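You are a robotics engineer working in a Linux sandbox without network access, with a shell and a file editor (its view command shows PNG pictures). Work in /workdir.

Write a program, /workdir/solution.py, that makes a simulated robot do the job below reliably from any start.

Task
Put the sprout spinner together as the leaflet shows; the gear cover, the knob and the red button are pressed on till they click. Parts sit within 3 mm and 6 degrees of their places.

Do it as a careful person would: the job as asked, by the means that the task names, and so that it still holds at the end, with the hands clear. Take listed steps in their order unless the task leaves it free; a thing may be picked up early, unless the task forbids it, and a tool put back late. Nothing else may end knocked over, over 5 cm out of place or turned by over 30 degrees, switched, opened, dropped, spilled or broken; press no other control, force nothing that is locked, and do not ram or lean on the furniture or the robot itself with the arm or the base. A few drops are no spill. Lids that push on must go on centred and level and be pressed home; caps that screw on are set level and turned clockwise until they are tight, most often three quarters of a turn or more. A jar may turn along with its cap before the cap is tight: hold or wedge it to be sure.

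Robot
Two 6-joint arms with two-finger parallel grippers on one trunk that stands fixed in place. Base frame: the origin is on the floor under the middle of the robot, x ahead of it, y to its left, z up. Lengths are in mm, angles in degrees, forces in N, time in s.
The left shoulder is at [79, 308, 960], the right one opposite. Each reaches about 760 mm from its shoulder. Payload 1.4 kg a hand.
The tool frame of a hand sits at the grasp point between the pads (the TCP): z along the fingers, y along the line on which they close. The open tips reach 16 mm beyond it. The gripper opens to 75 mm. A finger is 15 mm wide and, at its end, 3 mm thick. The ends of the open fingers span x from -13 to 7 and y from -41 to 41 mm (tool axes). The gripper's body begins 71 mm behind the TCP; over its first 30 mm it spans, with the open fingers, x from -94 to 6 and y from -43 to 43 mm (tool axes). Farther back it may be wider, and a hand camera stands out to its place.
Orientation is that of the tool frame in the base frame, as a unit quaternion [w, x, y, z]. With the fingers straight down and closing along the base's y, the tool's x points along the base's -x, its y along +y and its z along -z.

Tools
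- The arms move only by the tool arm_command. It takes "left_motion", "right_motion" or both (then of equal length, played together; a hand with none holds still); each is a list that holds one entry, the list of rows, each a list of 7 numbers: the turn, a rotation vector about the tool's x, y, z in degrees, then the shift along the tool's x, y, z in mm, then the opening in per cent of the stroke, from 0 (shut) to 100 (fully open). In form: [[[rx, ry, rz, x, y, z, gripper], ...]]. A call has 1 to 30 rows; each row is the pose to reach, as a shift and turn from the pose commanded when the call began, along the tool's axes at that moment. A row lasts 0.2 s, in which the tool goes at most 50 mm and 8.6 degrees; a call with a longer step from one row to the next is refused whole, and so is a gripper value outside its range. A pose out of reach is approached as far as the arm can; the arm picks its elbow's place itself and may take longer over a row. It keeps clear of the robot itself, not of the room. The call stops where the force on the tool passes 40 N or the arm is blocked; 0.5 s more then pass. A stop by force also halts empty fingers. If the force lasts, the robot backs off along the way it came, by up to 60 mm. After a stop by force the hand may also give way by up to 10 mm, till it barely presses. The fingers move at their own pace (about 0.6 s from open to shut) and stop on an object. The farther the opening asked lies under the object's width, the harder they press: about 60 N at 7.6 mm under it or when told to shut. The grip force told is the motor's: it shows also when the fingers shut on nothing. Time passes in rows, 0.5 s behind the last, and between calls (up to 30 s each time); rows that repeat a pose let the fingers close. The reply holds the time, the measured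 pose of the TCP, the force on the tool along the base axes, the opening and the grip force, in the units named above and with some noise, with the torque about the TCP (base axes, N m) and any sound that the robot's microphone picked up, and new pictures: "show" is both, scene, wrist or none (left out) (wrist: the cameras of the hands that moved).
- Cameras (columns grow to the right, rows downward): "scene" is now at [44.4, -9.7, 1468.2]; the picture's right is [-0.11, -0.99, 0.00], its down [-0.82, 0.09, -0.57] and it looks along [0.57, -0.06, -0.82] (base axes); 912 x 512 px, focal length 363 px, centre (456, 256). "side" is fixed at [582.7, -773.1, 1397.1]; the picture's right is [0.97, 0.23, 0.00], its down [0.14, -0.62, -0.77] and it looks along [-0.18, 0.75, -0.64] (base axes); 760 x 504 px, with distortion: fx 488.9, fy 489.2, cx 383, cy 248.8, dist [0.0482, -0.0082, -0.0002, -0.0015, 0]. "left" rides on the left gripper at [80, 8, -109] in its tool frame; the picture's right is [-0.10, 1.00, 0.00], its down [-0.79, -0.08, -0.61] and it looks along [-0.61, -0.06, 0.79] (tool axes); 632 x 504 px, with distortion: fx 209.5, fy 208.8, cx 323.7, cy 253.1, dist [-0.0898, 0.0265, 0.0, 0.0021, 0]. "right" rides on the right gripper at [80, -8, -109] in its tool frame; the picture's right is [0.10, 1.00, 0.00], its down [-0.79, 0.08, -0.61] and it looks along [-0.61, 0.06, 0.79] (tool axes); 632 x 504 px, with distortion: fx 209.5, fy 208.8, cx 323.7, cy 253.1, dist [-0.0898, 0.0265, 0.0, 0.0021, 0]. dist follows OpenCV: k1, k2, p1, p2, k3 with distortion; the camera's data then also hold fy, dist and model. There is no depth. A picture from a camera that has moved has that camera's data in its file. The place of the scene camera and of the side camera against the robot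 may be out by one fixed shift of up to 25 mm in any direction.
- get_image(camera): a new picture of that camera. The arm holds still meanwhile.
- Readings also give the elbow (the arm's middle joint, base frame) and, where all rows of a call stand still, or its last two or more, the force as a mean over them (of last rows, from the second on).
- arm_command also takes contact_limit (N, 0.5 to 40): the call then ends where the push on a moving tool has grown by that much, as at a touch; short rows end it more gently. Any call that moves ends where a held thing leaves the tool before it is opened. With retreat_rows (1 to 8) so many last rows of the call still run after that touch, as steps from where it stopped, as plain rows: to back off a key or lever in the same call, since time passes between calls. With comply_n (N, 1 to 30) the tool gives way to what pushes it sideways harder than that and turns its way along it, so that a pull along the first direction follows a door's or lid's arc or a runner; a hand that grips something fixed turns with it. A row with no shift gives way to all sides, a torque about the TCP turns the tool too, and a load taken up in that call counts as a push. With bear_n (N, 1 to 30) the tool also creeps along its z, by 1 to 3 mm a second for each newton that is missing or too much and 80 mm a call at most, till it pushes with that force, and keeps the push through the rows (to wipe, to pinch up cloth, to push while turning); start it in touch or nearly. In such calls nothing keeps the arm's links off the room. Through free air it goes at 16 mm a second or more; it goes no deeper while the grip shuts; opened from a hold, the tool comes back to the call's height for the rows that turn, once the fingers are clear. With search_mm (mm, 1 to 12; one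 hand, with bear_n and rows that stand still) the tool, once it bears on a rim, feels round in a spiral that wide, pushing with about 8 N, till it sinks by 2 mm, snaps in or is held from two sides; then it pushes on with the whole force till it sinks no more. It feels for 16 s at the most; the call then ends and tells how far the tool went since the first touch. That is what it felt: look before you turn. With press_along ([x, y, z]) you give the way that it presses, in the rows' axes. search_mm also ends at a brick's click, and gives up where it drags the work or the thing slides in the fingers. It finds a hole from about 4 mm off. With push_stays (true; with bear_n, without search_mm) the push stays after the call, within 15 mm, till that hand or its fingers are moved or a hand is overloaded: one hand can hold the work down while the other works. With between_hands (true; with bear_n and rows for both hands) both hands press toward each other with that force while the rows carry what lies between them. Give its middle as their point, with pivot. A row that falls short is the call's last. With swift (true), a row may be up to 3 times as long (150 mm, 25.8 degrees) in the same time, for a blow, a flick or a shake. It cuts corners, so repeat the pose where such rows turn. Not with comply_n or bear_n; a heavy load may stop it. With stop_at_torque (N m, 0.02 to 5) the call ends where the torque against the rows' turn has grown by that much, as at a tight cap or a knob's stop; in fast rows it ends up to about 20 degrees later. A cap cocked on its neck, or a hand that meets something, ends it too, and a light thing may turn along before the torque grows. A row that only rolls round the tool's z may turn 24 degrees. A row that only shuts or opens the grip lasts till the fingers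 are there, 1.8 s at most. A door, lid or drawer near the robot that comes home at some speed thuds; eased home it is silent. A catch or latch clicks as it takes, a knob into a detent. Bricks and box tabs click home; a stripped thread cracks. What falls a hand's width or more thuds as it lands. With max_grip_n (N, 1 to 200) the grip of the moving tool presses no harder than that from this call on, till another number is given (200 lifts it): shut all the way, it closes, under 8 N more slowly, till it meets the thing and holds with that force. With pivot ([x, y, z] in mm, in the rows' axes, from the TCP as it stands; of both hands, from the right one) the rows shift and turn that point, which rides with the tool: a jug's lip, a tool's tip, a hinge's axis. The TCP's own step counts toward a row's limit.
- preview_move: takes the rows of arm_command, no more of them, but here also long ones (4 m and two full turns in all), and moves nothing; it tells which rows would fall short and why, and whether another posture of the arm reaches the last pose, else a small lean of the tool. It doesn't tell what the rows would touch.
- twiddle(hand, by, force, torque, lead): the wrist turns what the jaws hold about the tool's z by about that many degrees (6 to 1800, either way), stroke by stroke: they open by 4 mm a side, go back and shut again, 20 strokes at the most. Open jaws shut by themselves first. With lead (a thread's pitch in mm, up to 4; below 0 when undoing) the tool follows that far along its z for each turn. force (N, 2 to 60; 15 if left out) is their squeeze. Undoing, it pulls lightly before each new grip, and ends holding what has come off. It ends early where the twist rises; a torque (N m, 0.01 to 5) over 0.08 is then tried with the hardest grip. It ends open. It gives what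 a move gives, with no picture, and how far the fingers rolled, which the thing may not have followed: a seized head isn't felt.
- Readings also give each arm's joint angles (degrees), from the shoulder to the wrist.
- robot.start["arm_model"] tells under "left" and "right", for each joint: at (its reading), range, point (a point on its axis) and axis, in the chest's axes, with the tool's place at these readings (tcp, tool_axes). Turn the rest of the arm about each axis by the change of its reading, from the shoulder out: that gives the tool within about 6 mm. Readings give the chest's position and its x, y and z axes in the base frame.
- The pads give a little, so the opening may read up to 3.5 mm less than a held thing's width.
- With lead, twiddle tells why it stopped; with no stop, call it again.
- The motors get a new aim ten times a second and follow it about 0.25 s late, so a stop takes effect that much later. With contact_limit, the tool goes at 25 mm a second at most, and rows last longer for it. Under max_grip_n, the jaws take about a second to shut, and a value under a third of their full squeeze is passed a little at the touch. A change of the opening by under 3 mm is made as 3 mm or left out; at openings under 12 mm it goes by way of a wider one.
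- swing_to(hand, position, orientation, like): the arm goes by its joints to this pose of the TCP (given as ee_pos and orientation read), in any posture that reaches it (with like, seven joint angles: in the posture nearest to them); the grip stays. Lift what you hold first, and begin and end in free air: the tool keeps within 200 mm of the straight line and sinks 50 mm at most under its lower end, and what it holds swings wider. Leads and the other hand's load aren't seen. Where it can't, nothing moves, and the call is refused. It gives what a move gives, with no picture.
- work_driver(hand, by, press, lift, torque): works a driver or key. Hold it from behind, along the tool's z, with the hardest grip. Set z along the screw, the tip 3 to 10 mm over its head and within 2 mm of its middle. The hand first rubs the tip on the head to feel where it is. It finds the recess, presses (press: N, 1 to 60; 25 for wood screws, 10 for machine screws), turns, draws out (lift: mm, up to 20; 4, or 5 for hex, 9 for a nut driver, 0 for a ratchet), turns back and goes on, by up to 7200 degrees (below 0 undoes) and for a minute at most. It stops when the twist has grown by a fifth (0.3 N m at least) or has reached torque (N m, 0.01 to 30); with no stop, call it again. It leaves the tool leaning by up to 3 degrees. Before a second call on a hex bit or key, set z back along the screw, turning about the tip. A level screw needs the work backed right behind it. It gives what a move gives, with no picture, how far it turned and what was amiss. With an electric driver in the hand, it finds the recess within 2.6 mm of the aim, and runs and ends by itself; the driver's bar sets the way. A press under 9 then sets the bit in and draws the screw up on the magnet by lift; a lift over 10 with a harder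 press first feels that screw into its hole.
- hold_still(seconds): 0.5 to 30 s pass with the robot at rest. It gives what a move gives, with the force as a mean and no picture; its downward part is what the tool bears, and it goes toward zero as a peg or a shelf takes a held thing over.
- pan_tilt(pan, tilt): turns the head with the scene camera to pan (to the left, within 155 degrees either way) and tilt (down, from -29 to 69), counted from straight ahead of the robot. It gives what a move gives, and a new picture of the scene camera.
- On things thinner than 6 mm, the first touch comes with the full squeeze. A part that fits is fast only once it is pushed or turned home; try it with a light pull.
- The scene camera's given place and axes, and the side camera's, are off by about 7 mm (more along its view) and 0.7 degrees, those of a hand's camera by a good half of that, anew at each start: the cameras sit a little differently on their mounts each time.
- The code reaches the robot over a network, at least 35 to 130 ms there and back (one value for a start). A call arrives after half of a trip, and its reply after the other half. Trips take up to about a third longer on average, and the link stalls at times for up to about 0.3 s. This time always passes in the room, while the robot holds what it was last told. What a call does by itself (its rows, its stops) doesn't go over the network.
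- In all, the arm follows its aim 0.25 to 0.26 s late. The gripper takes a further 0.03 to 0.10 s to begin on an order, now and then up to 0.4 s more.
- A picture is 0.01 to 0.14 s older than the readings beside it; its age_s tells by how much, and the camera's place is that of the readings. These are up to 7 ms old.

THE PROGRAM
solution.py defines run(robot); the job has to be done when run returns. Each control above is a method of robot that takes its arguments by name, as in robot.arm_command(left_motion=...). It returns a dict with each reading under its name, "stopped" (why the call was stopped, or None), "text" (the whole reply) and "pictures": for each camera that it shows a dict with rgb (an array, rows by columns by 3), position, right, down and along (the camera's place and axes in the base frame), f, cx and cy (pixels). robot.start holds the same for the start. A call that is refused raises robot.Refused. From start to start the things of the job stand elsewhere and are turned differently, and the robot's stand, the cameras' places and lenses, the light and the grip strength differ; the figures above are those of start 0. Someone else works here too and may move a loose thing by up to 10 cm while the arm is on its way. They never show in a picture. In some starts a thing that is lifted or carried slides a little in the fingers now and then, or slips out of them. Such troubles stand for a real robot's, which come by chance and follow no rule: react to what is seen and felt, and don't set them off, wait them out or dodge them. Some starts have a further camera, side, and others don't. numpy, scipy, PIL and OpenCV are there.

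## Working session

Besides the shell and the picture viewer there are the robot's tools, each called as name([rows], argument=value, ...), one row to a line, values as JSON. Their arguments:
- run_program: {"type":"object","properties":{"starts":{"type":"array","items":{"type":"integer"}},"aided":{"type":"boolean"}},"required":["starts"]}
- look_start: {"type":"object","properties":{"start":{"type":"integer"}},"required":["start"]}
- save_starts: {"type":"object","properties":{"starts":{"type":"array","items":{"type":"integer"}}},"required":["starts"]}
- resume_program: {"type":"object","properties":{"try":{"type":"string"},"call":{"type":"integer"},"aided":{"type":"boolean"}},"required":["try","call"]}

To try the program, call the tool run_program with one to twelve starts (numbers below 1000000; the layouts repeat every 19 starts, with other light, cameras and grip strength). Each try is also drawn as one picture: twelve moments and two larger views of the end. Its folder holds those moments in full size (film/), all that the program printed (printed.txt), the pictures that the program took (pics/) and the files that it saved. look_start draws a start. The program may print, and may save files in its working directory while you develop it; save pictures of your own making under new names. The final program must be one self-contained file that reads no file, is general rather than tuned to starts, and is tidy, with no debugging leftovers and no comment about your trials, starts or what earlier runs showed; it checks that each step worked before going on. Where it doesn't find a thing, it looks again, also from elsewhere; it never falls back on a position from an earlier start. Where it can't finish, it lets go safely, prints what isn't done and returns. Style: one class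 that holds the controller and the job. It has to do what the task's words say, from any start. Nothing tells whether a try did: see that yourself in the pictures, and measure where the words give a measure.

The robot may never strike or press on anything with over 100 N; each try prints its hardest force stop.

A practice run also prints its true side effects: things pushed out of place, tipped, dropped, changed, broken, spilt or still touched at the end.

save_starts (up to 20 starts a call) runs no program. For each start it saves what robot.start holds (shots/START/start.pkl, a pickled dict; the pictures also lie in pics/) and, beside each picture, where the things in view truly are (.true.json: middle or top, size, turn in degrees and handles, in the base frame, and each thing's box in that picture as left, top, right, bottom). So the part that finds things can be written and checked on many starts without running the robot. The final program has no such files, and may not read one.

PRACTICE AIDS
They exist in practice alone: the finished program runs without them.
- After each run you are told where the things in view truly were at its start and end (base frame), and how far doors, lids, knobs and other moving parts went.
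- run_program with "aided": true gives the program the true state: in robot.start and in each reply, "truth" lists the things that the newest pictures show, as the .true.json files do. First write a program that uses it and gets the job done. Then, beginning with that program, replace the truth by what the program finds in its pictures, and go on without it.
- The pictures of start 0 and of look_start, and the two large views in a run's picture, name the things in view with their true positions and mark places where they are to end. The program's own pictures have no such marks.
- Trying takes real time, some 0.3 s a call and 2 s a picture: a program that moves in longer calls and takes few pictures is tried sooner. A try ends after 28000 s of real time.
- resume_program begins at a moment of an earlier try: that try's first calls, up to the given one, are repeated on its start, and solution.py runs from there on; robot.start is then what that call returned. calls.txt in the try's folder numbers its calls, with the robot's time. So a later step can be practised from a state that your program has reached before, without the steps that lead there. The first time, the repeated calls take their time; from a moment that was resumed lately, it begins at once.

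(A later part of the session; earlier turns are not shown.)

```bash
cd /workdir && cat src/e_belief.py src/f_motion.py src/g_seeing.py
```

```text
# ---------------------------------------------------------------- the job

SIDES = {"left": 1, "right": -1}
STIFFNESS = np.array([80.0, 80, 80, 10, 10, 10]) * 1000
PLAY = 0.1 * DEG
VIEWS = ("last view", "older view", "oldest view")


class Mishap(Exception):
    """A step did not work out; the job goes on with a fresh look."""


class Assembler:
    """Keeps track of arms, cameras and parts in one Kalman filter, and builds the spinner with it."""

    def __init__(self, robot):
        self.robot, self.reply, self.parts = robot, robot.start, make_parts()
        self.board = make_shape([box(-BOARD[0], BOARD[0], -BOARD[1], BOARD[1], -BOARD[2], 0)], WOOD, 2.0)
        self.ring, self.ring_field = make_shape([RING], WOOD, 0.5), make_field([RING], 1.5)
        self.fingers = {sign: finger_shape(sign) for sign in (-1, 1)}
        self.palm = make_shape([box(-95, 10, -45, 45, -200, -60)], BLACK, 2.5)
        self.nodes, self.known, self.placed, self.white, self.views, self.arms = {}, set(), [], {}, [], {}
        self.P = np.zeros((6 * 23, 6 * 23))
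        for side in SIDES:
            arm = self.arms[side] = make_arm(robot.start["arm_model"][side], robot.start["chest position"])
            arm.q = arm.aim = solve_arm(arm, self.told_pose(side))
            arm.lag, arm.held, arm.opening = np.zeros(6), None, 75.0
            arm.width = robot.start[side + "_gripper_width"]
            self.add(side + " base", None, np.eye(4), np.zeros((6, 6)))
            lever = carry(-arm.links[0][:3, 3])
            self.loosen(side + " base", lever @ np.diag([9, 4, 3, 0.3 * DEG, 0.7 * DEG, 0.3 * DEG]) ** 2 @ lever.T)
            self.add(side + " offsets", None, np.zeros(6), np.diag([0.8, 0.8, 0.8, 3, 3, 3]) ** 2 * DEG ** 2)
            self.add(side + " play", None, np.zeros(6), PLAY ** 2 * np.eye(6))
            mount = inv(self.told_pose(side)) @ make_view(robot.start["pictures"][side]).told
            self.add(side + " camera", side, mount, twice(mount) @ doubt(2, 8, 0.45, 0.45) @ twice(mount).T)
        self.add("scene camera", None, make_view(robot.start["pictures"]["scene"]).told, doubt(16, 16, 0.8, 0.8))

    # ------------------------------------------------------------ the filter: a tree of frames with their errors

    def add(self, name, parent, value, covariance):
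        """Starts a frame (or six joint angles) anew, with an error of its own."""
        slot = self.nodes[name].slot if name in self.nodes else slice(6 * len(self.nodes), 6 * len(self.nodes) + 6)
        self.nodes[name] = Record(slot=slot, parent=parent, value=value)
        self.P[slot] = self.P[:, slot] = 0
        self.P[slot, slot] = covariance

    def loosen(self, name, covariance):
        slot = self.nodes[name].slot
        self.P[slot, slot] += covariance

    def locate(self, name):
        """A frame's pose in the room, and how it depends on all errors."""
        if name is None:
            return np.eye(4), np.zeros((6, len(self.P)))
        if name in self.arms:
            q = self.arms[name].q + self.joint_errors(name)
            parent, local, own = name + " base", tool_poses(self.arms[name], q), joint_axes(self.arms[name], q)[1]
            slots = [self.nodes[name + " offsets"].slot, self.nodes[name + " play"].slot]
        else:
            node = self.nodes[name]
            parent, local, own, slots = node.parent, node.value, np.eye(6), [node.slot]
        above, J = self.locate(parent)
        J = carry(above[:3, :3] @ local[:3, 3]) @ J
        for slot in slots:
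            J[:, slot] += twice(above) @ own
        return above @ local, J

    def relative(self, name, frame):
        (A, Ja), (B, Jb) = self.locate(name), self.locate(frame)
        return inv(B) @ A, twice(B).T @ (Ja - carry(A[:3, 3] - B[:3, 3]) @ Jb)

    def at(self, name, frame=None):
        return self.relative(name, frame)[0]

    def attach(self, name, parent, like=None):
        """Makes a frame ride on another one from now on, where it (or the frame like) is."""
        T, J = self.relative(like or name, parent)
        if name not in self.nodes:
            self.add(name, parent, T, 0)
        change = np.eye(len(self.P))
        change[self.nodes[name].slot] = J
        self.P = change @ self.P @ change.T
        self.nodes[name] = Record(slot=self.nodes[name].slot, parent=parent, value=T)

    def absorb(self, J, told, pull):
        """Takes in a measurement of J @ errors, given by its information matrix and vector."""
        gain = self.P @ J.T @ np.linalg.inv(np.eye(6) + told @ J @ self.P @ J.T)
        self.P = self.P - gain @ told @ J @ self.P
        self.P, step = (self.P + self.P.T) / 2, gain @ pull
        for name, node in self.nodes.items():
            value = node.value + step[node.slot] if node.value.ndim == 1 else nudge(node.value, step[node.slot])
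            self.nodes[name] = Record(slot=node.slot, parent=node.parent, value=value)

    def assume(self, name, frame, T, covariance):
        now, J = self.relative(name, frame)
        told = np.linalg.inv(covariance)
        self.absorb(J, told, told @ gap(T, now))

    def joint_errors(self, side):
        return self.nodes[side + " offsets"].value + self.nodes[side + " play"].value

    def joints(self, side, T):
        """The readings at which the tool truly is at T."""
        return solve_arm(self.arms[side], inv(self.nodes[side + " base"].value) @ T) - self.joint_errors(side)

    def tools(self, side, q):
        return self.nodes[side + " base"].value @ tool_poses(self.arms[side], q + self.joint_errors(side))

    # ------------------------------------------------------------ moving

    def told_pose(self, side):
        w, x, y, z = self.reply[side + "_orientation"]
        return pose(Rotation.from_quat([x, y, z, w]).as_matrix(), self.reply[side + "_ee_pos"])

    def read(self, reply):
        self.reply = reply
        for side, arm in self.arms.items():
            q, play = solve_arm(arm, self.told_pose(side)), self.nodes[side + " play"]
            kept = np.exp(-np.maximum(abs(q - arm.q) / DEG - 0.1, 0) / 20)
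            self.P[play.slot] *= kept[:, None]
            self.P[:, play.slot] *= kept
            self.loosen(side + " play", np.diag(1 - kept ** 2) * PLAY ** 2)
            self.loosen(side + " offsets", np.diag(1 - kept ** 2) * (PLAY / 3) ** 2)
            play.value = play.value * kept
            arm.q, arm.width, arm.force = q, reply[side + "_gripper_width"], np.array(reply[side + "_wrist_force"])

    def play(self, side, aims, **options):
        """Sends rows of aims for the joints; a stop is a mishap."""
        arm, self.sounds = self.arms[side], ""
        for first in range(0, len(aims), 30):
            some = aims[first:first + 30]
            rows = [[*rotvec(T) / DEG, *T[:3, 3], arm.opening / 0.75]
                    for T in inv(tool_poses(arm, arm.aim)) @ tool_poses(arm, some)]
            last = options if first + 30 >= len(aims) else {}
            self.read(self.robot.arm_command(**{side + "_motion": [np.round(rows, 4).tolist()]}, **last))
            arm.aim, self.sounds = some[-1], self.sounds + self.reply["text"]
            if self.reply["stopped"] or "out of reach" in self.reply["text"]:
                arm.aim = arm.q
                raise Mishap(f"the {side} arm was stopped: {self.reply['stopped'] or 'out of reach'}")

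    def line(self, side, start, goal):
        """Joint readings along the straight way between two tool poses."""
        way = gap(goal, start)
        return self.joints(side, np.array([nudge(start, way * share) for share in np.linspace(0, 1, 12)]))

    def within_limits(self, side, q):
        arm = self.arms[side]
        return np.clip(q, arm.low - 1.5 * DEG, arm.high + 1.5 * DEG)

    def glide(self, side, way, pace, **options):
        """Shifts the aim straight along a short way, so that joints that need not move stay as they are."""
        arm, start = self.arms[side], self.tools(side, self.arms[side].aim - self.arms[side].lag)
        path = self.within_limits(side, self.line(side, start, nudge(start, np.r_[way, 0, 0, 0])) + arm.lag)
        rows = paced(arm, path, pace)
        self.play(side, np.vstack([rows, rows[-1]]), **options)

    def grip(self, side, opening, **options):
        arm = self.arms[side]
        arm.opening = opening
        self.play(side, np.array([arm.aim] * 4), **options)

    def route(self, side, goal):
        """Legs of joint readings that lead up, over whatever stands in the way, and down to the goal."""
        arm, best = self.arms[side], None
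        start = self.tools(side, arm.aim - arm.lag)
        for height in min(start[2, 3], goal[2, 3]) + np.arange(0, 300, 15):
            up, down = (self.within_limits(side, self.line(side, T, raised(T, max(height - T[2, 3], 0)))) for T in (start, goal))
            over = np.linspace(up[-1], down[-1], 30)
            room = self.room(side, self.tools(side, over), max(arm.width, arm.opening)).min()
            if best is None or room > best[0] + 1:
                best = room, [leg for leg in (up, over, down[::-1]) if abs(leg[-1] - leg[0]).max() > 1e-4]
            if room > 13:
                break
        if best[0] < 3:
            raise Mishap(f"no free way for the {side} hand")
        return best[1]

    def travel(self, side, goal, **options):
        arm = self.arms[side]
        rows = [arm.aim[None]]
        for leg in self.route(side, goal):
            upright = norm(np.diff(tool_poses(arm, leg[[0, -1]])[:, :2, 3], axis=0)) < 3
            rows.append(paced(arm, self.within_limits(side, leg + arm.lag), 15 if upright else 25 if arm.held else 35))
        self.play(side, np.vstack([*rows, rows[-1][-1], rows[-1][-1]]), **options)
        if abs(arm.aim - arm.q).max() > 2.5 * DEG:
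            arm.aim = arm.q + np.clip(arm.aim - arm.q, -1.5 * DEG, 1.5 * DEG)

    def park(self, side, **options):
        goal = aimed((400, 370 * SIDES[side], 1120), 10 * SIDES[side], 62)
        if options or norm(gap(goal, self.at(side))[:3]) > 40:
            self.travel(side, goal, **options)

    def miss(self, side, goal, point):
        """How far a point that rides with the tool is beside its goal, with a share for the tool's turn."""
        now = self.at(side)
        return max(norm((apply(goal, point) - apply(now, point))[:2]), norm(gap(goal, now)[3:]) / DEG / 2.5)

    def settle(self, side, goal, point, tolerance):
        """Brings the tool exactly to the goal: the sticky joints always come from the same side, and their lag is learnt."""
        arm, target = self.arms[side], self.joints(side, goal)
        away = self.joints(side, raised(goal, 8)) - target
        away += np.array([0.6, 0, np.copysign(0.6, away[2]), 0, 1.0, 1.5]) * DEG
        shares = np.array([0.5, 1, 1, 0.7, 0.4, 0.2, 0.08, 0, 0])[:, None]
        for attempt in range(6):
            aim = target + arm.lag
            aims = aim + shares * away
            aims[0] = (arm.aim + aims[1]) / 2
            self.play(side, self.within_limits(side, aims))
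            arm.lag = np.clip(arm.lag + (target - arm.q) * (0.6 if attempt else 0.9), -4 * DEG, 4 * DEG)
            if self.miss(side, goal, point) < tolerance * (1 + attempt / 5):
                break
        arm.lag = arm.aim - arm.q

    def push(self, side, force):
        """Presses straight down on what the hand already touches, and eases off again."""
        arm, rest = self.arms[side], self.arms[side].aim
        extra = joint_axes(arm, arm.q)[1].T @ np.r_[-force * UP, 0, 0, 0] / STIFFNESS
        self.play(side, rest + np.r_[np.linspace(0.1, 1, 10), 1, 1][:, None] * extra)
        heard, pressed = self.sounds, arm.force
        self.play(side, rest + np.r_[np.linspace(0.8, 0, 5), 0][:, None] * extra)
        return heard + self.sounds, pressed

    # ------------------------------------------------------------ seeing

    def shoot(self, camera):
        """A view from the last reply's picture, or a new one; its camera's pose stays in the filter for a while."""
        if camera not in (self.reply.get("pictures") or {}):
            self.read(self.robot.get_image(camera=camera))
        view = make_view(self.reply["pictures"].pop(camera))
        view.tints = tint_masks(view.image, self.white.setdefault(camera, white_level(view.image)))
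        view.frame = self.views.pop(0).frame if len(self.views) == len(VIEWS) else VIEWS[len(self.views)]
        view.side, view.hand = camera, []
        self.attach(view.frame, None, like=camera + " camera")
        if camera in self.arms:
            tool, width = self.at(camera, camera + " camera"), self.arms[camera].width
            view.hand = [(self.fingers[s], tool @ shift(y=s * width / 2)) for s in (-1, 1)] + [(self.palm, tool)]
        self.views.append(view)
        return view

    def around(self, view, name):
        """What else may stand before or behind a thing in a view."""
        others = [(self.parts[other].shape, self.at(other, view.frame)) for other in sorted(self.known - {name})]
        board = self.at("board", view.frame)
        return view.hand + others + [(self.ring, board)] + [(self.board, board)] * (name != "board")

    def match(self, view, name, extra=0.0):
        """Fits a thing's edges to a view from where it is believed to be; None where too little of it shows."""
        shape = self.board if name == "board" else self.parts[name].shape
        prior, J = self.relative(name, view.frame)
        others, up, T = self.around(view, name), self.at(view.frame)[2, :3], prior
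        distance, radius = norm(apply(prior, (shape.low + shape.high) / 2)), norm(shape.high - shape.low) / 3
        pixel, sight = distance / view.focal[0], twice(turn_onto(UP, prior[:3, 3]))
        tilt = 0.1 + 0.3 * pixel / radius / DEG
        floor = sight @ doubt(0.08 + 0.15 * pixel, 0.2 + 0.3 * pixel * distance / radius, tilt, tilt) @ sight.T
        spread = J @ self.P @ J.T + floor
        for search in (True, False):
            edges = expected_edges(view, shape, T, others, up)
            if edges.trust.sum() < 12 or edges.shown < 0.2:
                return None
            fit = fit_edges(view, edges, T, prior, spread + extra, search)
            T = fit.T
        soften = np.linalg.inv(np.eye(6) + fit.told @ floor)
        fit.told, fit.pull, fit.J = soften @ fit.told, soften @ (fit.pull + fit.told @ gap(T, prior)), J
        fit.surprise = gap(T, prior) @ np.linalg.solve(spread, gap(T, prior))
        fit.cover = self.coverage(view, name, T, others)
        fit.good = fit.quality > 0.11 and fit.cover > 0.6
        return fit

    def coverage(self, view, name, T, others):
        """The share of a part's unhidden bulk at T that shows the part's colour."""
        if name == "board" or self.parts[name].tint == "white":
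            return 1.0
        X = apply(T, self.parts[name].inner)
        X = X[in_picture(view, X)]
        for shape, at in others:
            Y = apply(inv(at), X - 3 * unit(X))
            X = X[np.isinf(first_hit(shape, Y, np.broadcast_to(inv(at)[:3, 3], Y.shape)))]
        mask = view.tints[self.parts[name].tint].astype(np.float32)
        return sample(mask, project(view, X)[None]).mean() if len(X) > 8 else 1.0

    def track(self, view, name, slip=None):
        """Updates the belief from a view. slip is how far the thing may have moved unnoticed, in the room's axes."""
        fit = self.match(view, name)
        if slip is not None:
            camera = twice(self.at(view.frame))
            wide = self.match(view, name, camera.T @ slip @ camera)
            if wide and wide.good and wide.surprise > 16 and (not fit or wide.quality > 1.12 * fit.quality or fit.surprise > 16):
                parent = twice(self.at(self.nodes[name].parent))
                self.loosen(name, parent.T @ slip @ parent)
                fit, wide.surprise = wide, 0
        if fit and fit.good and fit.surprise < 30:
            self.absorb(fit.J, fit.told, fit.pull)
            return fit
        return None

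    def look(self, side, but=()):
        """A hand's picture, in which the board and the nearest large parts tell where that hand truly is."""
        view = self.shoot(side)
        large = [name for name in self.known if name not in but and name != self.arms[side].held
                 and self.parts[name].radius > 45 and self.nodes[name].parent == "board"]
        for name in ["board"] + sorted(large, key=lambda name: norm(self.at(name, view.frame)[:3, 3]))[:2]:
            self.track(view, name)
        return view

    def calibrate_mount(self, side):
        """Finds where the camera sits on its hand from the outline of the fingers."""
        view = self.shoot(side)
        prior, J = self.relative(side, side + " camera")
        fit = fit_edges(view, finger_edges(self.arms[side].width), prior, prior, J @ self.P @ J.T)
        soften = np.linalg.inv(np.eye(6) + fit.told @ doubt(0.15, 0.4, 0.15, 0.1))
        if fit.quality > 0.4:
            self.absorb(J, soften @ fit.told, soften @ (fit.pull + fit.told @ gap(fit.T, prior)))
        return fit

    def find_board(self, view):
        prior, J = self.relative("board", view.frame)
        rough = fit_board(view, prior, J @ self.P @ J.T + doubt(3, 3, 0.3, 0.3))
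        belief = self.P.copy(), dict(self.nodes)
        self.assume("board", view.frame, rough, doubt(5, 8, 1.2, 0.8))
        fit = self.track(view, "board")
        if not fit or fit.quality < 0.2:
            self.P, self.nodes = belief
            return False
        return True

    def free_mask(self, view, name):
        """The pixels of a part's colour that no other known thing accounts for."""
        mask = view.tints[self.parts[name].tint].astype(np.uint8)
        for other in self.known - {name}:
            X = apply(self.at(other, view.frame), self.parts[other].hull)
            if self.parts[other].tint == self.parts[name].tint and (X[:, 2] > 15).all():
                outline = cv2.convexHull(project(view, X).astype(np.int32))
                cv2.polylines(cv2.fillConvexPoly(mask, outline, 0), [outline], True, 0, 3)
        if self.parts[name].tint == "grey" and view.hand:
            mask &= view.image.mean(2) > 0.1 * self.white[view.side].mean()
        return mask

    def spot(self, view, name, tried=()):
        """The likeliest place of a part on the table, in the board's frame, leaving out the places tried."""
        part = self.parts[name]
        places, score = patch_scores(view, self.free_mask(view, name), self.at("board", view.frame), *part.spot)
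        for place in tried:
            score[norm(places[..., :2] - place[:2]) < part.spot[0] + 20] = -1
        return places.reshape(-1, 3)[score.argmax()] if score.max() > 0.12 else None

    def viewpoint(self, side, point, size, swing, slant):
        """A free tool pose from which the camera sees a point well, about swing degrees off the arm's own heading."""
        radial, options = heading(point - self.arms[side].links[0][:3, 3]), []
        for turn in (-30, -15, 0, 15, 30):
            for pitch in range(0, 66, 8):
                for ahead in (25 + size, 50 + size, 85 + size, 140 + size):
                    T = aimed(point, radial + swing + turn, pitch) @ shift(-0.2 * size, 0, -ahead)
                    options.append(((turn / 15) ** 2 + ((pitch + 24 - slant) / 10) ** 2 + (ahead - size) / 15, T))
        costs, poses = map(np.array, zip(*options))
        order = np.argsort(costs)
        poses = poses[order][slack(self.arms[side], self.joints(side, poses[order])) > 3]
        for T in poses[self.room(side, poses, 75) > 14]:
            eye = apply(T, self.nodes[side + " camera"].value[:3, 3])
            line = point + np.outer(np.arange(size + 10, 150, 3), unit(eye - point))
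            if self.distances(line, near=point).min() > min(size, 8):
                return T
        if not len(poses):
            raise Mishap("a place is out of sight")
        return poses[self.room(side, poses, 75).argmax()]

    def turn_right(self, views, name):
        """Tells from teeth, squares, ears or holes how a part is turned about its own axis."""
        for shape, spins in self.parts[name].keys:
            sums = np.zeros((len(spins), 2))
            for view in views:
                T, others, up = self.at(name, view.frame), self.around(view, name), self.at(view.frame)[2, :3]
                blur = 1.6 if self.parts[name].tint == "white" else 0.7
                for k, spin in enumerate(spins):
                    edges = expected_edges(view, shape, T @ pose(rz(spin)), others, up, limit=160)
                    if len(edges.P):
                        sums[k] += edge_support(view, edges, T @ pose(rz(spin)), blur)
            scores = sums[:, 0] / (sums[:, 1] + 0.3 * sums[:, 1].mean() + 1)
            self.spin_scores = scores
            node = self.nodes[name]
            node.value = node.value @ pose(rz(spins[scores.argmax()]))
            if len(spins) != len(self.parts[name].keys[-1][1]) or len(self.parts[name].keys) == 1:
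                self.refit(views, name, node.value, doubt(1, 1, 2, 2))

    def refit(self, views, name, T, covariance):
        """Fits a part to some views from a guess in the board's frame; gives the mean quality."""
        self.P, self.nodes = self.belief[0].copy(), dict(self.belief[1])
        self.add(name, "board", T, covariance)
        self.rest(name, 0.0)
        fits = [self.track(view, name) for view in views]
        return sum(fit.quality * min(fit.cover / 0.85, 1) for fit in fits if fit) / len(views)

    def rest(self, name, trust=1.0):
        """A part that stands about upright on the board or the table does so exactly."""
        T = self.at(name, "board")
        level = 0.0 if T[2, 3] > -BOARD[2] / 2 else -BOARD[2]
        if trust and angle(T[:3, 2], UP) < 5 and abs(T[2, 3] - level) < 4:
            flat = pose(turn_onto(T[:3, 2], UP) @ T[:3, :3], (*T[:2, 3], level))
            self.assume(name, "board", flat, doubt(1e3, 0.3, 0.2, 1e3))

    def guesses(self, views, name, place):
        """Poses that a part near this place may have, from the outline of its colour."""
        part = self.parts[name]
        if part.tint == "white":
            return [shift(*place)]
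        normals, offsets = [-0.3 * UP[None]], [[0.0]]
        for view in views:
            camera = self.at(view.frame, "board")
            planes = outline_planes(view, self.free_mask(view, name), apply(inv(camera), place + part.spot[1] * UP), part.radius)
            if planes is None:
                return []
            normals.append(planes @ camera[:3, :3].T)
            offsets.append(normals[-1] @ camera[:3, 3])
        found = fit_outlines(part, np.vstack(normals[1:]), np.concatenate(offsets[1:]))
        self.hull_found = found
        return [T for misfit, T in found if misfit < 1.25 * found[0][0] + 0.15]

    def identify(self, views, name, place):
        """Settles a part's pose from views of a place; False where it isn't there."""
        self.belief, part, trials = (self.P.copy(), dict(self.nodes)), self.parts[name], []
        for T in self.guesses(views, name, place):
            if part.tint == "white":
                self.add(name, "board", T, doubt(5, 1, 0.5, 1))
                self.turn_right(views, name)
                T = self.nodes[name].value
            quality = self.refit(views, name, T, doubt(2.5, 2.5, 5, 5) if part.tint != "white" else doubt(4, 1, 0.5, 3))
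            T = self.nodes[name].value
            trials.append((quality * (1.25 if T[2, 2] > 0.98 else 1), quality, T))
        self.trials = trials
        _, quality, T = max(trials, key=lambda trial: trial[0], default=(0, 0, None))
        if quality < 0.08:
            self.P, self.nodes = self.belief
            return False
        self.add(name, "board", T, 0)
        if part.tint != "white":
            self.turn_right(views, name)
        self.refit(views, name, self.nodes[name].value, doubt(1.5, 1.5, 3, 2))
        self.rest(name)
        self.known.add(name)
        return True
```

```bash
cd /workdir && cat src/h_planning.py src/i_job.py
```

```text
    # ------------------------------------------------------------ planning

    def distances(self, X, without=(), near=None):
        """How far points in the room are from the table, the leaflet behind it and all known things."""
        Y = apply(inv(self.at("board")), X)
        beyond = np.maximum(abs(Y[..., :2]) - BOARD[:2], 0)
        room = np.where(beyond.any(-1), np.hypot(norm(beyond), np.maximum(Y[..., 2], 0)), Y[..., 2])
        room = np.minimum.reduce([room, Y[..., 2] + BOARD[2], 240 + np.maximum(Y[..., 2], 0) / 4 - Y[..., 0], 590 - abs(Y[..., 1])])
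        bodies = [(self.parts[name].field, self.at(name)) for name in self.known if name not in without]
        for field, T in bodies + [(self.ring_field, self.at("board"))]:
            middle = apply(T, (field.low + field.high) / 2)
            if near is None or norm((middle - near)[:2]) > 20:
                close = (abs(X - middle) < abs(T[:3, :3]) @ (field.high - field.low) / 2).all(-1)
                room[close] = np.minimum(room[close], value_at(field, apply(inv(T), X[close])))
        return room

    def room(self, side, poses, opening, without=()):
        """The least clearance of the hand, and of what it holds, at each tool pose."""
        cloud, held = hand_cloud(opening), self.arms[side].held
        if held:
            load = apply(self.at(held, side), self.parts[held].cloud)
            cloud = np.vstack([cloud, np.c_[load, np.zeros(len(load))]])
        least = [np.zeros(0)]
        for first in range(0, len(poses), 100):
            T = poses[first:first + 100]
            X = cloud[:, :3] @ T[:, :3, :3].transpose(0, 2, 1) + T[:, None, :3, 3]
            least.append((self.distances(X, (held, *without)) - cloud[:, 3]).min(1))
        return np.concatenate(least)

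    def holds(self, name):
        """The grips on a part in which the hand stays clear of the part itself."""
        part = self.parts[name]
        if not hasattr(part, "sifted"):
            part.sifted, keep = True, np.ones(len(part.holds), bool)
            for k, hold in enumerate(part.holds):
                if k == 0 or hold["opening"] != part.holds[k - 1]["opening"]:
                    cloud = hand_cloud(hold["opening"])
                keep[k] = (value_at(part.field, apply(hold["tool"], cloud[:, :3])) - cloud[:, 3]).min() > 0.9
            part.holds = part.holds[keep]
        return part.holds

    def reach_cost(self, side, poses):
        """The cost of tool poses by the arm's ease and the tool's slant; inf where it can't go straight down to them."""
        left = np.minimum(*(slack(self.arms[side], self.joints(side, raised(poses, h))) for h in (0, 40)))
        slant = np.arccos(np.clip(-poses[..., 2, 2], -1, 1)) / DEG
        return np.where(left > 1, (np.maximum(14 - left, 0) / 7) ** 2 + ((slant - 15) / 20) ** 2, np.inf)

    def room_cost(self, side, poses, opening, name):
        """The cost of tool poses by how narrow they are; inf where the hand would touch something on its way down."""
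        low, high = (self.room(side, raised(poses, h), opening, (name,)) for h in (0, 14))
        return np.where((low > 0.4) & (high > 3), (np.maximum(2 - low, 0) / 1.5) ** 2 + (np.maximum(9 - high, 0) / 4) ** 2, np.inf)

    def plan(self, name, goals, sides=SIDES):
        """The cheapest way to take a part as it lies and set it at one of the goals, (pose in the room, cost)."""
        holds, T, best = self.holds(name), self.at(name), None
        poses, costs = map(np.array, zip(*goals))
        for side in sides:
            take = holds["cost"] + self.reach_cost(side, T @ holds["tool"])
            for opening in set(holds["opening"]):
                some = np.isfinite(take) & (holds["opening"] == opening)
                take[some] += self.room_cost(side, T @ holds["tool"][some], opening, name)
            fit = np.nonzero(np.isfinite(take))[0]
            ends = poses @ holds["tool"][fit, None]
            total = take[fit, None] + costs + self.reach_cost(side, ends)
            order = np.argsort(total, axis=None)[:min(np.isfinite(total).sum(), 1500)]
            for first in range(0, len(order), 60):
                rows, columns = np.unravel_index(order[first:first + 60], total.shape)
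                if best and total[rows[0], columns[0]] > best.cost:
                    break
                for width in set(holds["width"][fit[rows]]):
                    i, j = (index[holds["width"][fit[rows]] == width] for index in (rows, columns))
                    cost = total[i, j] + self.room_cost(side, ends[i, j], width + 8, name)
                    k = cost.argmin()
                    if cost[k] < (best.cost if best else np.inf):
                        best = Record(cost=cost[k], side=side, hold=holds[fit[i[k]]], goal=poses[j[k]])
        return best

    def seats(self, name):
        """The poses in the room at which a part sits right, each with a cost for differing from the leaflet."""
        place = SEATS[name]
        T = self.at(place.on) @ place.T
        if name == "plate":
            spins = [(spin, 4.0 * (spin % 90 > 0)) for spin in range(0, 360, 15)]
        elif name == "lid":
            spins = [(0, 0.0), (180, 0.0)]
        elif name == "small gear":
            T[:2, 3] = self.at("plate")[:2, 3]
            spins = [(heading(self.at("plate", "lid")[:, 0]) + spin, 0.0) for spin in range(0, 360, 90)]
        elif name == "large gear":
            meshing = LARGE_PITCH * (np.arange(22) - heading(self.at("small gear", "lid")[:, 0]) / SMALL_PITCH)
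            spins = [(spin, (wrap(spin, 90) / 4) ** 2) for spin in meshing]
        elif name == "crank":
            square = heading(self.at("large gear", "lid")[:, 0])
            spins = [(spin, abs(wrap(square + spin - 180)) / 4) for spin in range(0, 360, 90)]
        else:
            spins = [(spin, 0.0) for spin in range(0, 360, 360 if self.parts[name].symmetry else 15)]
        return [(T @ pose(rz(spin)), cost) for spin, cost in spins]

    def free_spots(self, name, border, margin, without=()):
        """Places on the board, in the room's frame, with a margin around a part however it is turned."""
        x, y = np.meshgrid(np.arange(border - BOARD[0], BOARD[0] - border, 12), np.arange(border - BOARD[1], BOARD[1] - border, 12))
        spots, part = apply(self.at("board"), np.c_[x.ravel(), y.ravel(), 0 * x.ravel()]), self.parts[name]
        radius = 68 if name == "bowl" else norm(part.cloud[:, :2] - part.centre[:2]).max()
        room = norm(spots - apply(self.at("board"), RING.at)) - 14
        for other in self.known - {name, *without}:
            cloud = apply(self.at(other), self.parts[other].cloud[::3])
            room = np.minimum(room, norm(spots[:, None, :2] - cloud[:, :2]).min(1))
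        return spots[room > radius + margin]

    def arm_distances(self, spots):
        return np.array([norm(spots[..., :2] - arm.links[0][:2, 3]) for arm in self.arms.values()])

    def plan_detour(self, name, goals, avoid=None):
        """A place and turn on the board for a part, from which one of the goals can be reached."""
        part, holds, T = self.parts[name], self.holds(name), self.at(name)
        spots = self.free_spots(name, 40 if part.radius < 60 else 66, 18)
        if avoid is not None:
            spots = spots[norm((spots - avoid)[:, :2]) > 125 + part.radius]
        reach, here = self.arm_distances(spots), norm((spots - T[:3, 3])[:, :2])
        chosen = {ease.argmin() for r in (*reach, reach.max(0)) for far in (340, 420) for ease in (abs(r - far) + 0.3 * here,)}
        mids = np.array([pose(rz(spin), spots[k]) @ shift(*-part.centre[:2]) for k in chosen for spin in range(0, 360, 15)])
        onward = np.full(len(mids), np.inf if goals else 0.0)
        for side in SIDES if goals else ():
            poses, costs = map(np.array, zip(*goals[:1 if not part.symmetry else None]))
            ends = poses @ holds["tool"][:, None]
            total = holds["cost"][:, None] + costs + self.reach_cost(side, ends)
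            i, j = np.unravel_index(np.argsort(total, axis=None)[:min(np.isfinite(total).sum(), 240)], total.shape)
            cost = total[i, j] + self.room_cost(side, ends[i, j], holds["width"].max() + 8, name)
            if len(cost):
                onward = np.minimum(onward, (cost + self.reach_cost(side, mids[:, None] @ holds["tool"][i])).min(1))
        far = norm(mids[:, :2, 3] - T[:2, 3]) / 300
        options = [(mid, cost) for mid, cost in zip(mids, onward + far) if np.isfinite(cost)]
        return self.plan(name, options) if options else None

    # ------------------------------------------------------------ finding the parts

    def get_ready(self):
        """Calibrates cameras and arms on the board, and notes where everything lies."""
        self.add("board", None, shift(520, 0, 750), doubt(90, 50, 0.01, 7))
        for side in SIDES:
            self.park(side, show="wrist")
            self.calibrate_mount(side)
            self.grip(side, 45, show="wrist")
            self.calibrate_mount(side)
            self.arms[side].opening = 75
        for pan, tilt in ((0, 56), (0, 66), (20, 50), (-20, 50)):
            self.read(self.robot.pan_tilt(pan=pan, tilt=tilt))
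            self.add("scene camera", None, make_view(self.reply["pictures"]["scene"]).told, doubt(16, 16, 0.8, 0.8))
            scene = self.shoot("scene")
            if self.find_board(scene):
                break
        else:
            raise Mishap("the board is not in sight")
        places = {}
        for name in sorted(self.parts, key=lambda name: -self.parts[name].spot[0]):
            place = self.spot(scene, name)
            if place is not None:
                places[name] = place
                self.add(name, "board", shift(*place), doubt(6, 6, 5, 5))
                self.known.add(name)
        for side, sign in SIDES.items():
            views, board = [], self.at("board")
            for x, y, z, yaw, pitch in ((-170, 330, 200, -5, 10), (-120, 260, 140, 20, 14), (-110, 110, 150, -30, 12)):
                self.travel(side, aimed(apply(board, (x, sign * y, z)), sign * yaw, pitch), show="wrist")
                views.append(self.shoot(side))
                self.find_board(views[-1])
            for name, place in places.items():
                if (place[1] > 0) == (sign > 0) and self.parts[name].radius > 30:
                    self.identify(views, name, place)
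            self.park(side)

    def side_for(self, point):
        return list(self.arms)[self.arm_distances(point).argmin()]

    def clear_other(self, side):
        self.park(next(other for other in SIDES if other != side))

    def examine(self, name, place):
        """Looks at a place on the table from two sides; True where the part is found there."""
        part, views = self.parts[name], []
        point = apply(self.at("board"), place + part.centre[2] * UP)
        side = self.side_for(point)
        self.clear_other(side)
        self.arms[side].opening = 75
        for swing, slant in ((30, 35), (-30, 58 if name == "small gear" else 45)):
            self.travel(side, self.viewpoint(side, point, 0.75 * part.radius, swing * SIDES[side], slant), show="wrist")
            views.append(self.look(side, but=(name,)))
        return self.identify(views, name, place)

    def find(self, name):
        """Finds a loose part where it was last seen, or else anywhere on the table."""
        if name in self.known:
            if self.examine(name, apply(self.at(name, "board"), self.parts[name].centre) * (1, 1, 0)):
                return
            self.known.discard(name)
        tried = []
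        for _ in range(4):
            for side in SIDES:
                self.park(side)
            place = self.spot(self.shoot("scene"), name, tried)
            if place is None:
                break
            if self.examine(name, place):
                return
            tried.append(place)
        raise Mishap(f"the {name} is not to be seen")

    # ------------------------------------------------------------ handling a part

    def lower(self, side, depth, pace, **options):
        """Goes straight down by depth; gives how far the tool has stayed behind."""
        before = self.at(side)[2, 3]
        self.glide(side, -depth * UP, pace, **options)
        return depth - (before - self.at(side)[2, 3])

    def see_load(self, side, view):
        name = self.arms[side].held
        if not self.track(view, name, doubt(2.5, 2.5, 5, 4)):
            raise Mishap(f"the {name} is not in the hand as it should be")

    def take(self, name, plan):
        side, hold, arm = plan.side, plan.hold, self.arms[plan.side]
        self.clear_other(side)
        arm.opening = hold["opening"]
        self.travel(side, raised(self.at(name) @ hold["tool"], 26), show="wrist")
        if not self.track(self.look(side, but=(name,)), name, doubt(4, 0.3, 1, 4)):
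            raise Mishap(f"the {name} is no longer where it was")
        self.settle(side, raised(self.at(name) @ hold["tool"], 15), PAD, 0.8)
        self.track(self.shoot(side), name)
        goal = self.at(name) @ hold["tool"]
        if self.miss(side, raised(goal, 15), PAD) > 1.5:
            self.settle(side, raised(goal, 15), PAD, 0.8)
        if self.lower(side, self.at(side)[2, 3] - goal[2, 3], 3) > 3:
            raise Mishap(f"the fingers met something on their way to the {name}")
        self.attach(name, side)
        before = self.at(side)
        self.grip(side, 0, show="wrist")
        arm.held = name
        if not -4.5 < arm.width - hold["width"] < 3:
            raise Mishap(f"the fingers did not close on the {name}")
        self.loosen(name, np.diag([0.4, 2, 0.3, 1.5 * DEG, 1 * DEG, 2 * DEG]) ** 2)
        axes = twice(hold["tool"])
        self.assume(side, name, hold["tool"], axes @ np.diag([1e3, 0.4, 1e3, 3 * DEG, 1e3, 1e3]) ** 2 @ axes.T)
        self.see_load(side, self.shoot(side))
        self.glide(side, 22 * UP, 5, show="wrist")
        self.loosen(name, doubt(0.15, 0.15, 0.7, 0.7))
        self.see_load(side, self.shoot(side))

    def tool_for(self, side, T, height):
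        """The tool pose at which the held part is this high over T."""
        return raised(T, height) @ self.at(side, self.arms[side].held)

    def let_go(self, side, parent):
        arm = self.arms[side]
        name, arm.held = arm.held, None
        self.attach(name, parent)
        self.grip(side, min(max(arm.width + 9, 14), 75))
        self.glide(side, 30 * UP, 6)

    def set_down(self, side, goal):
        """Puts the held part on the board."""
        name = self.arms[side].held
        self.travel(side, self.tool_for(side, goal, 14), show="wrist")
        self.see_load(side, self.look(side))
        self.settle(side, self.tool_for(side, goal, 7), PAD, 2.0)
        self.lower(side, self.at(name)[2, 3] - goal[2, 3] + 1.5, 2.5)
        self.let_go(side, "board")
        self.loosen(name, doubt(1.5, 1.5, 3, 3))
        self.rest(name)

    def see_stack(self, view):
        """Tracks what is already put together; the number of its parts that show."""
        return sum(bool(self.track(view, name)) for name in ["bowl", *self.placed][-5:][::-1] if name not in ("basket", "plate")
                   or "lid" not in self.placed)

    def insert(self, side, planned):
        """Lines the held part up over its seat and lowers it there."""
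        arm = self.arms[side]
        name, place = arm.held, SEATS[arm.held]

        def seat_now():
            return max((T for T, _ in self.seats(name)), key=lambda T: T[:3, 0] @ planned[:3, 0])

        def look_both():
            view = self.look(side, but=("bowl",))
            self.see_stack(view)
            self.see_load(side, view)

        self.travel(side, self.tool_for(side, seat_now(), place.entry + 16), show="wrist")
        look_both()
        for attempt in range(5):
            for _ in range(3):
                point = self.at(name, side)[:3, 3]
                self.settle(side, self.tool_for(side, seat_now(), place.entry + 4), point, 0.3)
                look_both()
                if self.miss(side, self.tool_for(side, seat_now(), 0), point) < 0.5:
                    break
            behind = self.lower(side, self.height(name) - max(place.entry - 5, 0), 1.5)
            if behind < 2:
                behind = self.lower(side, self.height(name) + 2.5, 2, show="wrist")
                if self.height(name) < 2.5 + 2 * place.click:
                    break
            self.loosen("bowl", doubt(0.7, 0.01, 0.01, 0.5))
            self.glide(side, (place.entry + 6 + behind - self.height(name)) * UP, 3)
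        else:
            raise Mishap(f"the {name} does not go onto its seat")
        if place.click:
            self.push(side, 26)
        self.glide(side, max(behind - 1, 0.1) * UP, 2)
        self.loosen("bowl", doubt(1, 0.01, 0.01, 1))
        self.let_go(side, place.on)
        self.add(name, place.on, inv(self.at(place.on)) @ seat_now(), doubt(0.3, 0.3, 0.3, 2))

    def height(self, name):
        """How high a part is over its seat."""
        return (self.at(name, SEATS[name].on) - SEATS[name].T)[2, 3]

    def check_seated(self, side, name):
        self.arms[side].opening = 75
        point = apply(self.at(name), self.parts[name].centre)
        self.travel(side, self.viewpoint(side, point, max(0.7 * self.parts[name].radius, 25), 0, 45), show="wrist")
        view = self.look(side, but=("bowl",))
        self.see_stack(view)
        fit = self.track(view, name, doubt(3, 3, 4, 4))
        T = self.at(name, SEATS[name].on)
        return bool(fit) and norm(T[:3, 3] - SEATS[name].T[:3, 3]) < 2.5 and angle(T[:3, 2], UP) < 4

    # ------------------------------------------------------------ the steps

    def recover(self):
        for side, arm in self.arms.items():
            if arm.held:
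                name, arm.held = arm.held, None
                self.attach(name, "board")
                self.grip(side, min(arm.width + 12, 75))
                self.glide(side, 40 * UP, 6)

    def move(self, name, plan):
        if plan is None:
            raise Mishap(f"no way to take the {name}")
        self.take(name, plan)
        self.set_down(plan.side, plan.goal)

    def bring_bowl(self):
        """Stands the bowl where both arms can work on it from above."""
        for _ in range(8):
            try:
                self.find("bowl")
                if self.arm_distances(self.at("bowl")[:3, 3]).max() < 532:
                    return
                light = [name for name in self.known if self.parts[name].radius < 60]
                spots = self.free_spots("bowl", 58, 8, without=light)
                blocked = {name: np.array([norm((apply(self.at(name), self.parts[name].cloud) - spot)[:, :2]).min() < 100
                                           for spot in spots]) for name in light}
                reach = self.arm_distances(spots).max(0)
                edge = apply(inv(self.at("board")), spots)[:, 0] < 65 - BOARD[0]
                best = (np.maximum(reach - 490, 0) ** 2 / 400 + 1.5 * edge + 2 * sum(blocked.values())).argmin()
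                for name in light:
                    if blocked[name][best]:
                        self.find(name)
                        self.move(name, self.plan_detour(name, [], avoid=spots[best]))
                goals = [(pose(rz(spin), spots[best]), abs(wrap(spin, 90)) / 30) for spin in range(0, 360, 15)]
                self.move("bowl", self.plan("bowl", goals) or self.plan_detour("bowl", goals))
            except Mishap as mishap:
                print(mishap)
                self.recover()

    def fit(self, name):
        for _ in range(6):
            try:
                self.find(name)
                goals = self.seats(name)
                plan = self.plan(name, goals)
                if plan is None or plan.cost > 9:
                    detour = self.plan_detour(name, goals)
                    if plan is None or detour and detour.cost + 4 < plan.cost:
                        self.move(name, detour)
                        continue
                self.take(name, plan)
                self.insert(plan.side, plan.goal)
                if self.check_seated(plan.side, name):
                    self.placed.append(name)
                    return True
                print(f"the {name} does not sit right")
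                return False
            except Mishap as mishap:
                print(mishap)
                if any(arm.held for arm in self.arms.values()):
                    return False
                self.recover()
        return False

    def run(self):
        self.get_ready()
        self.bring_bowl()
        for name in SEATS:
            if not self.fit(name):
                print(f"not done: the {name}")
                break
        self.recover()
        for side in SIDES:
            self.park(side)


def run(robot):
    Assembler(robot).run()
```

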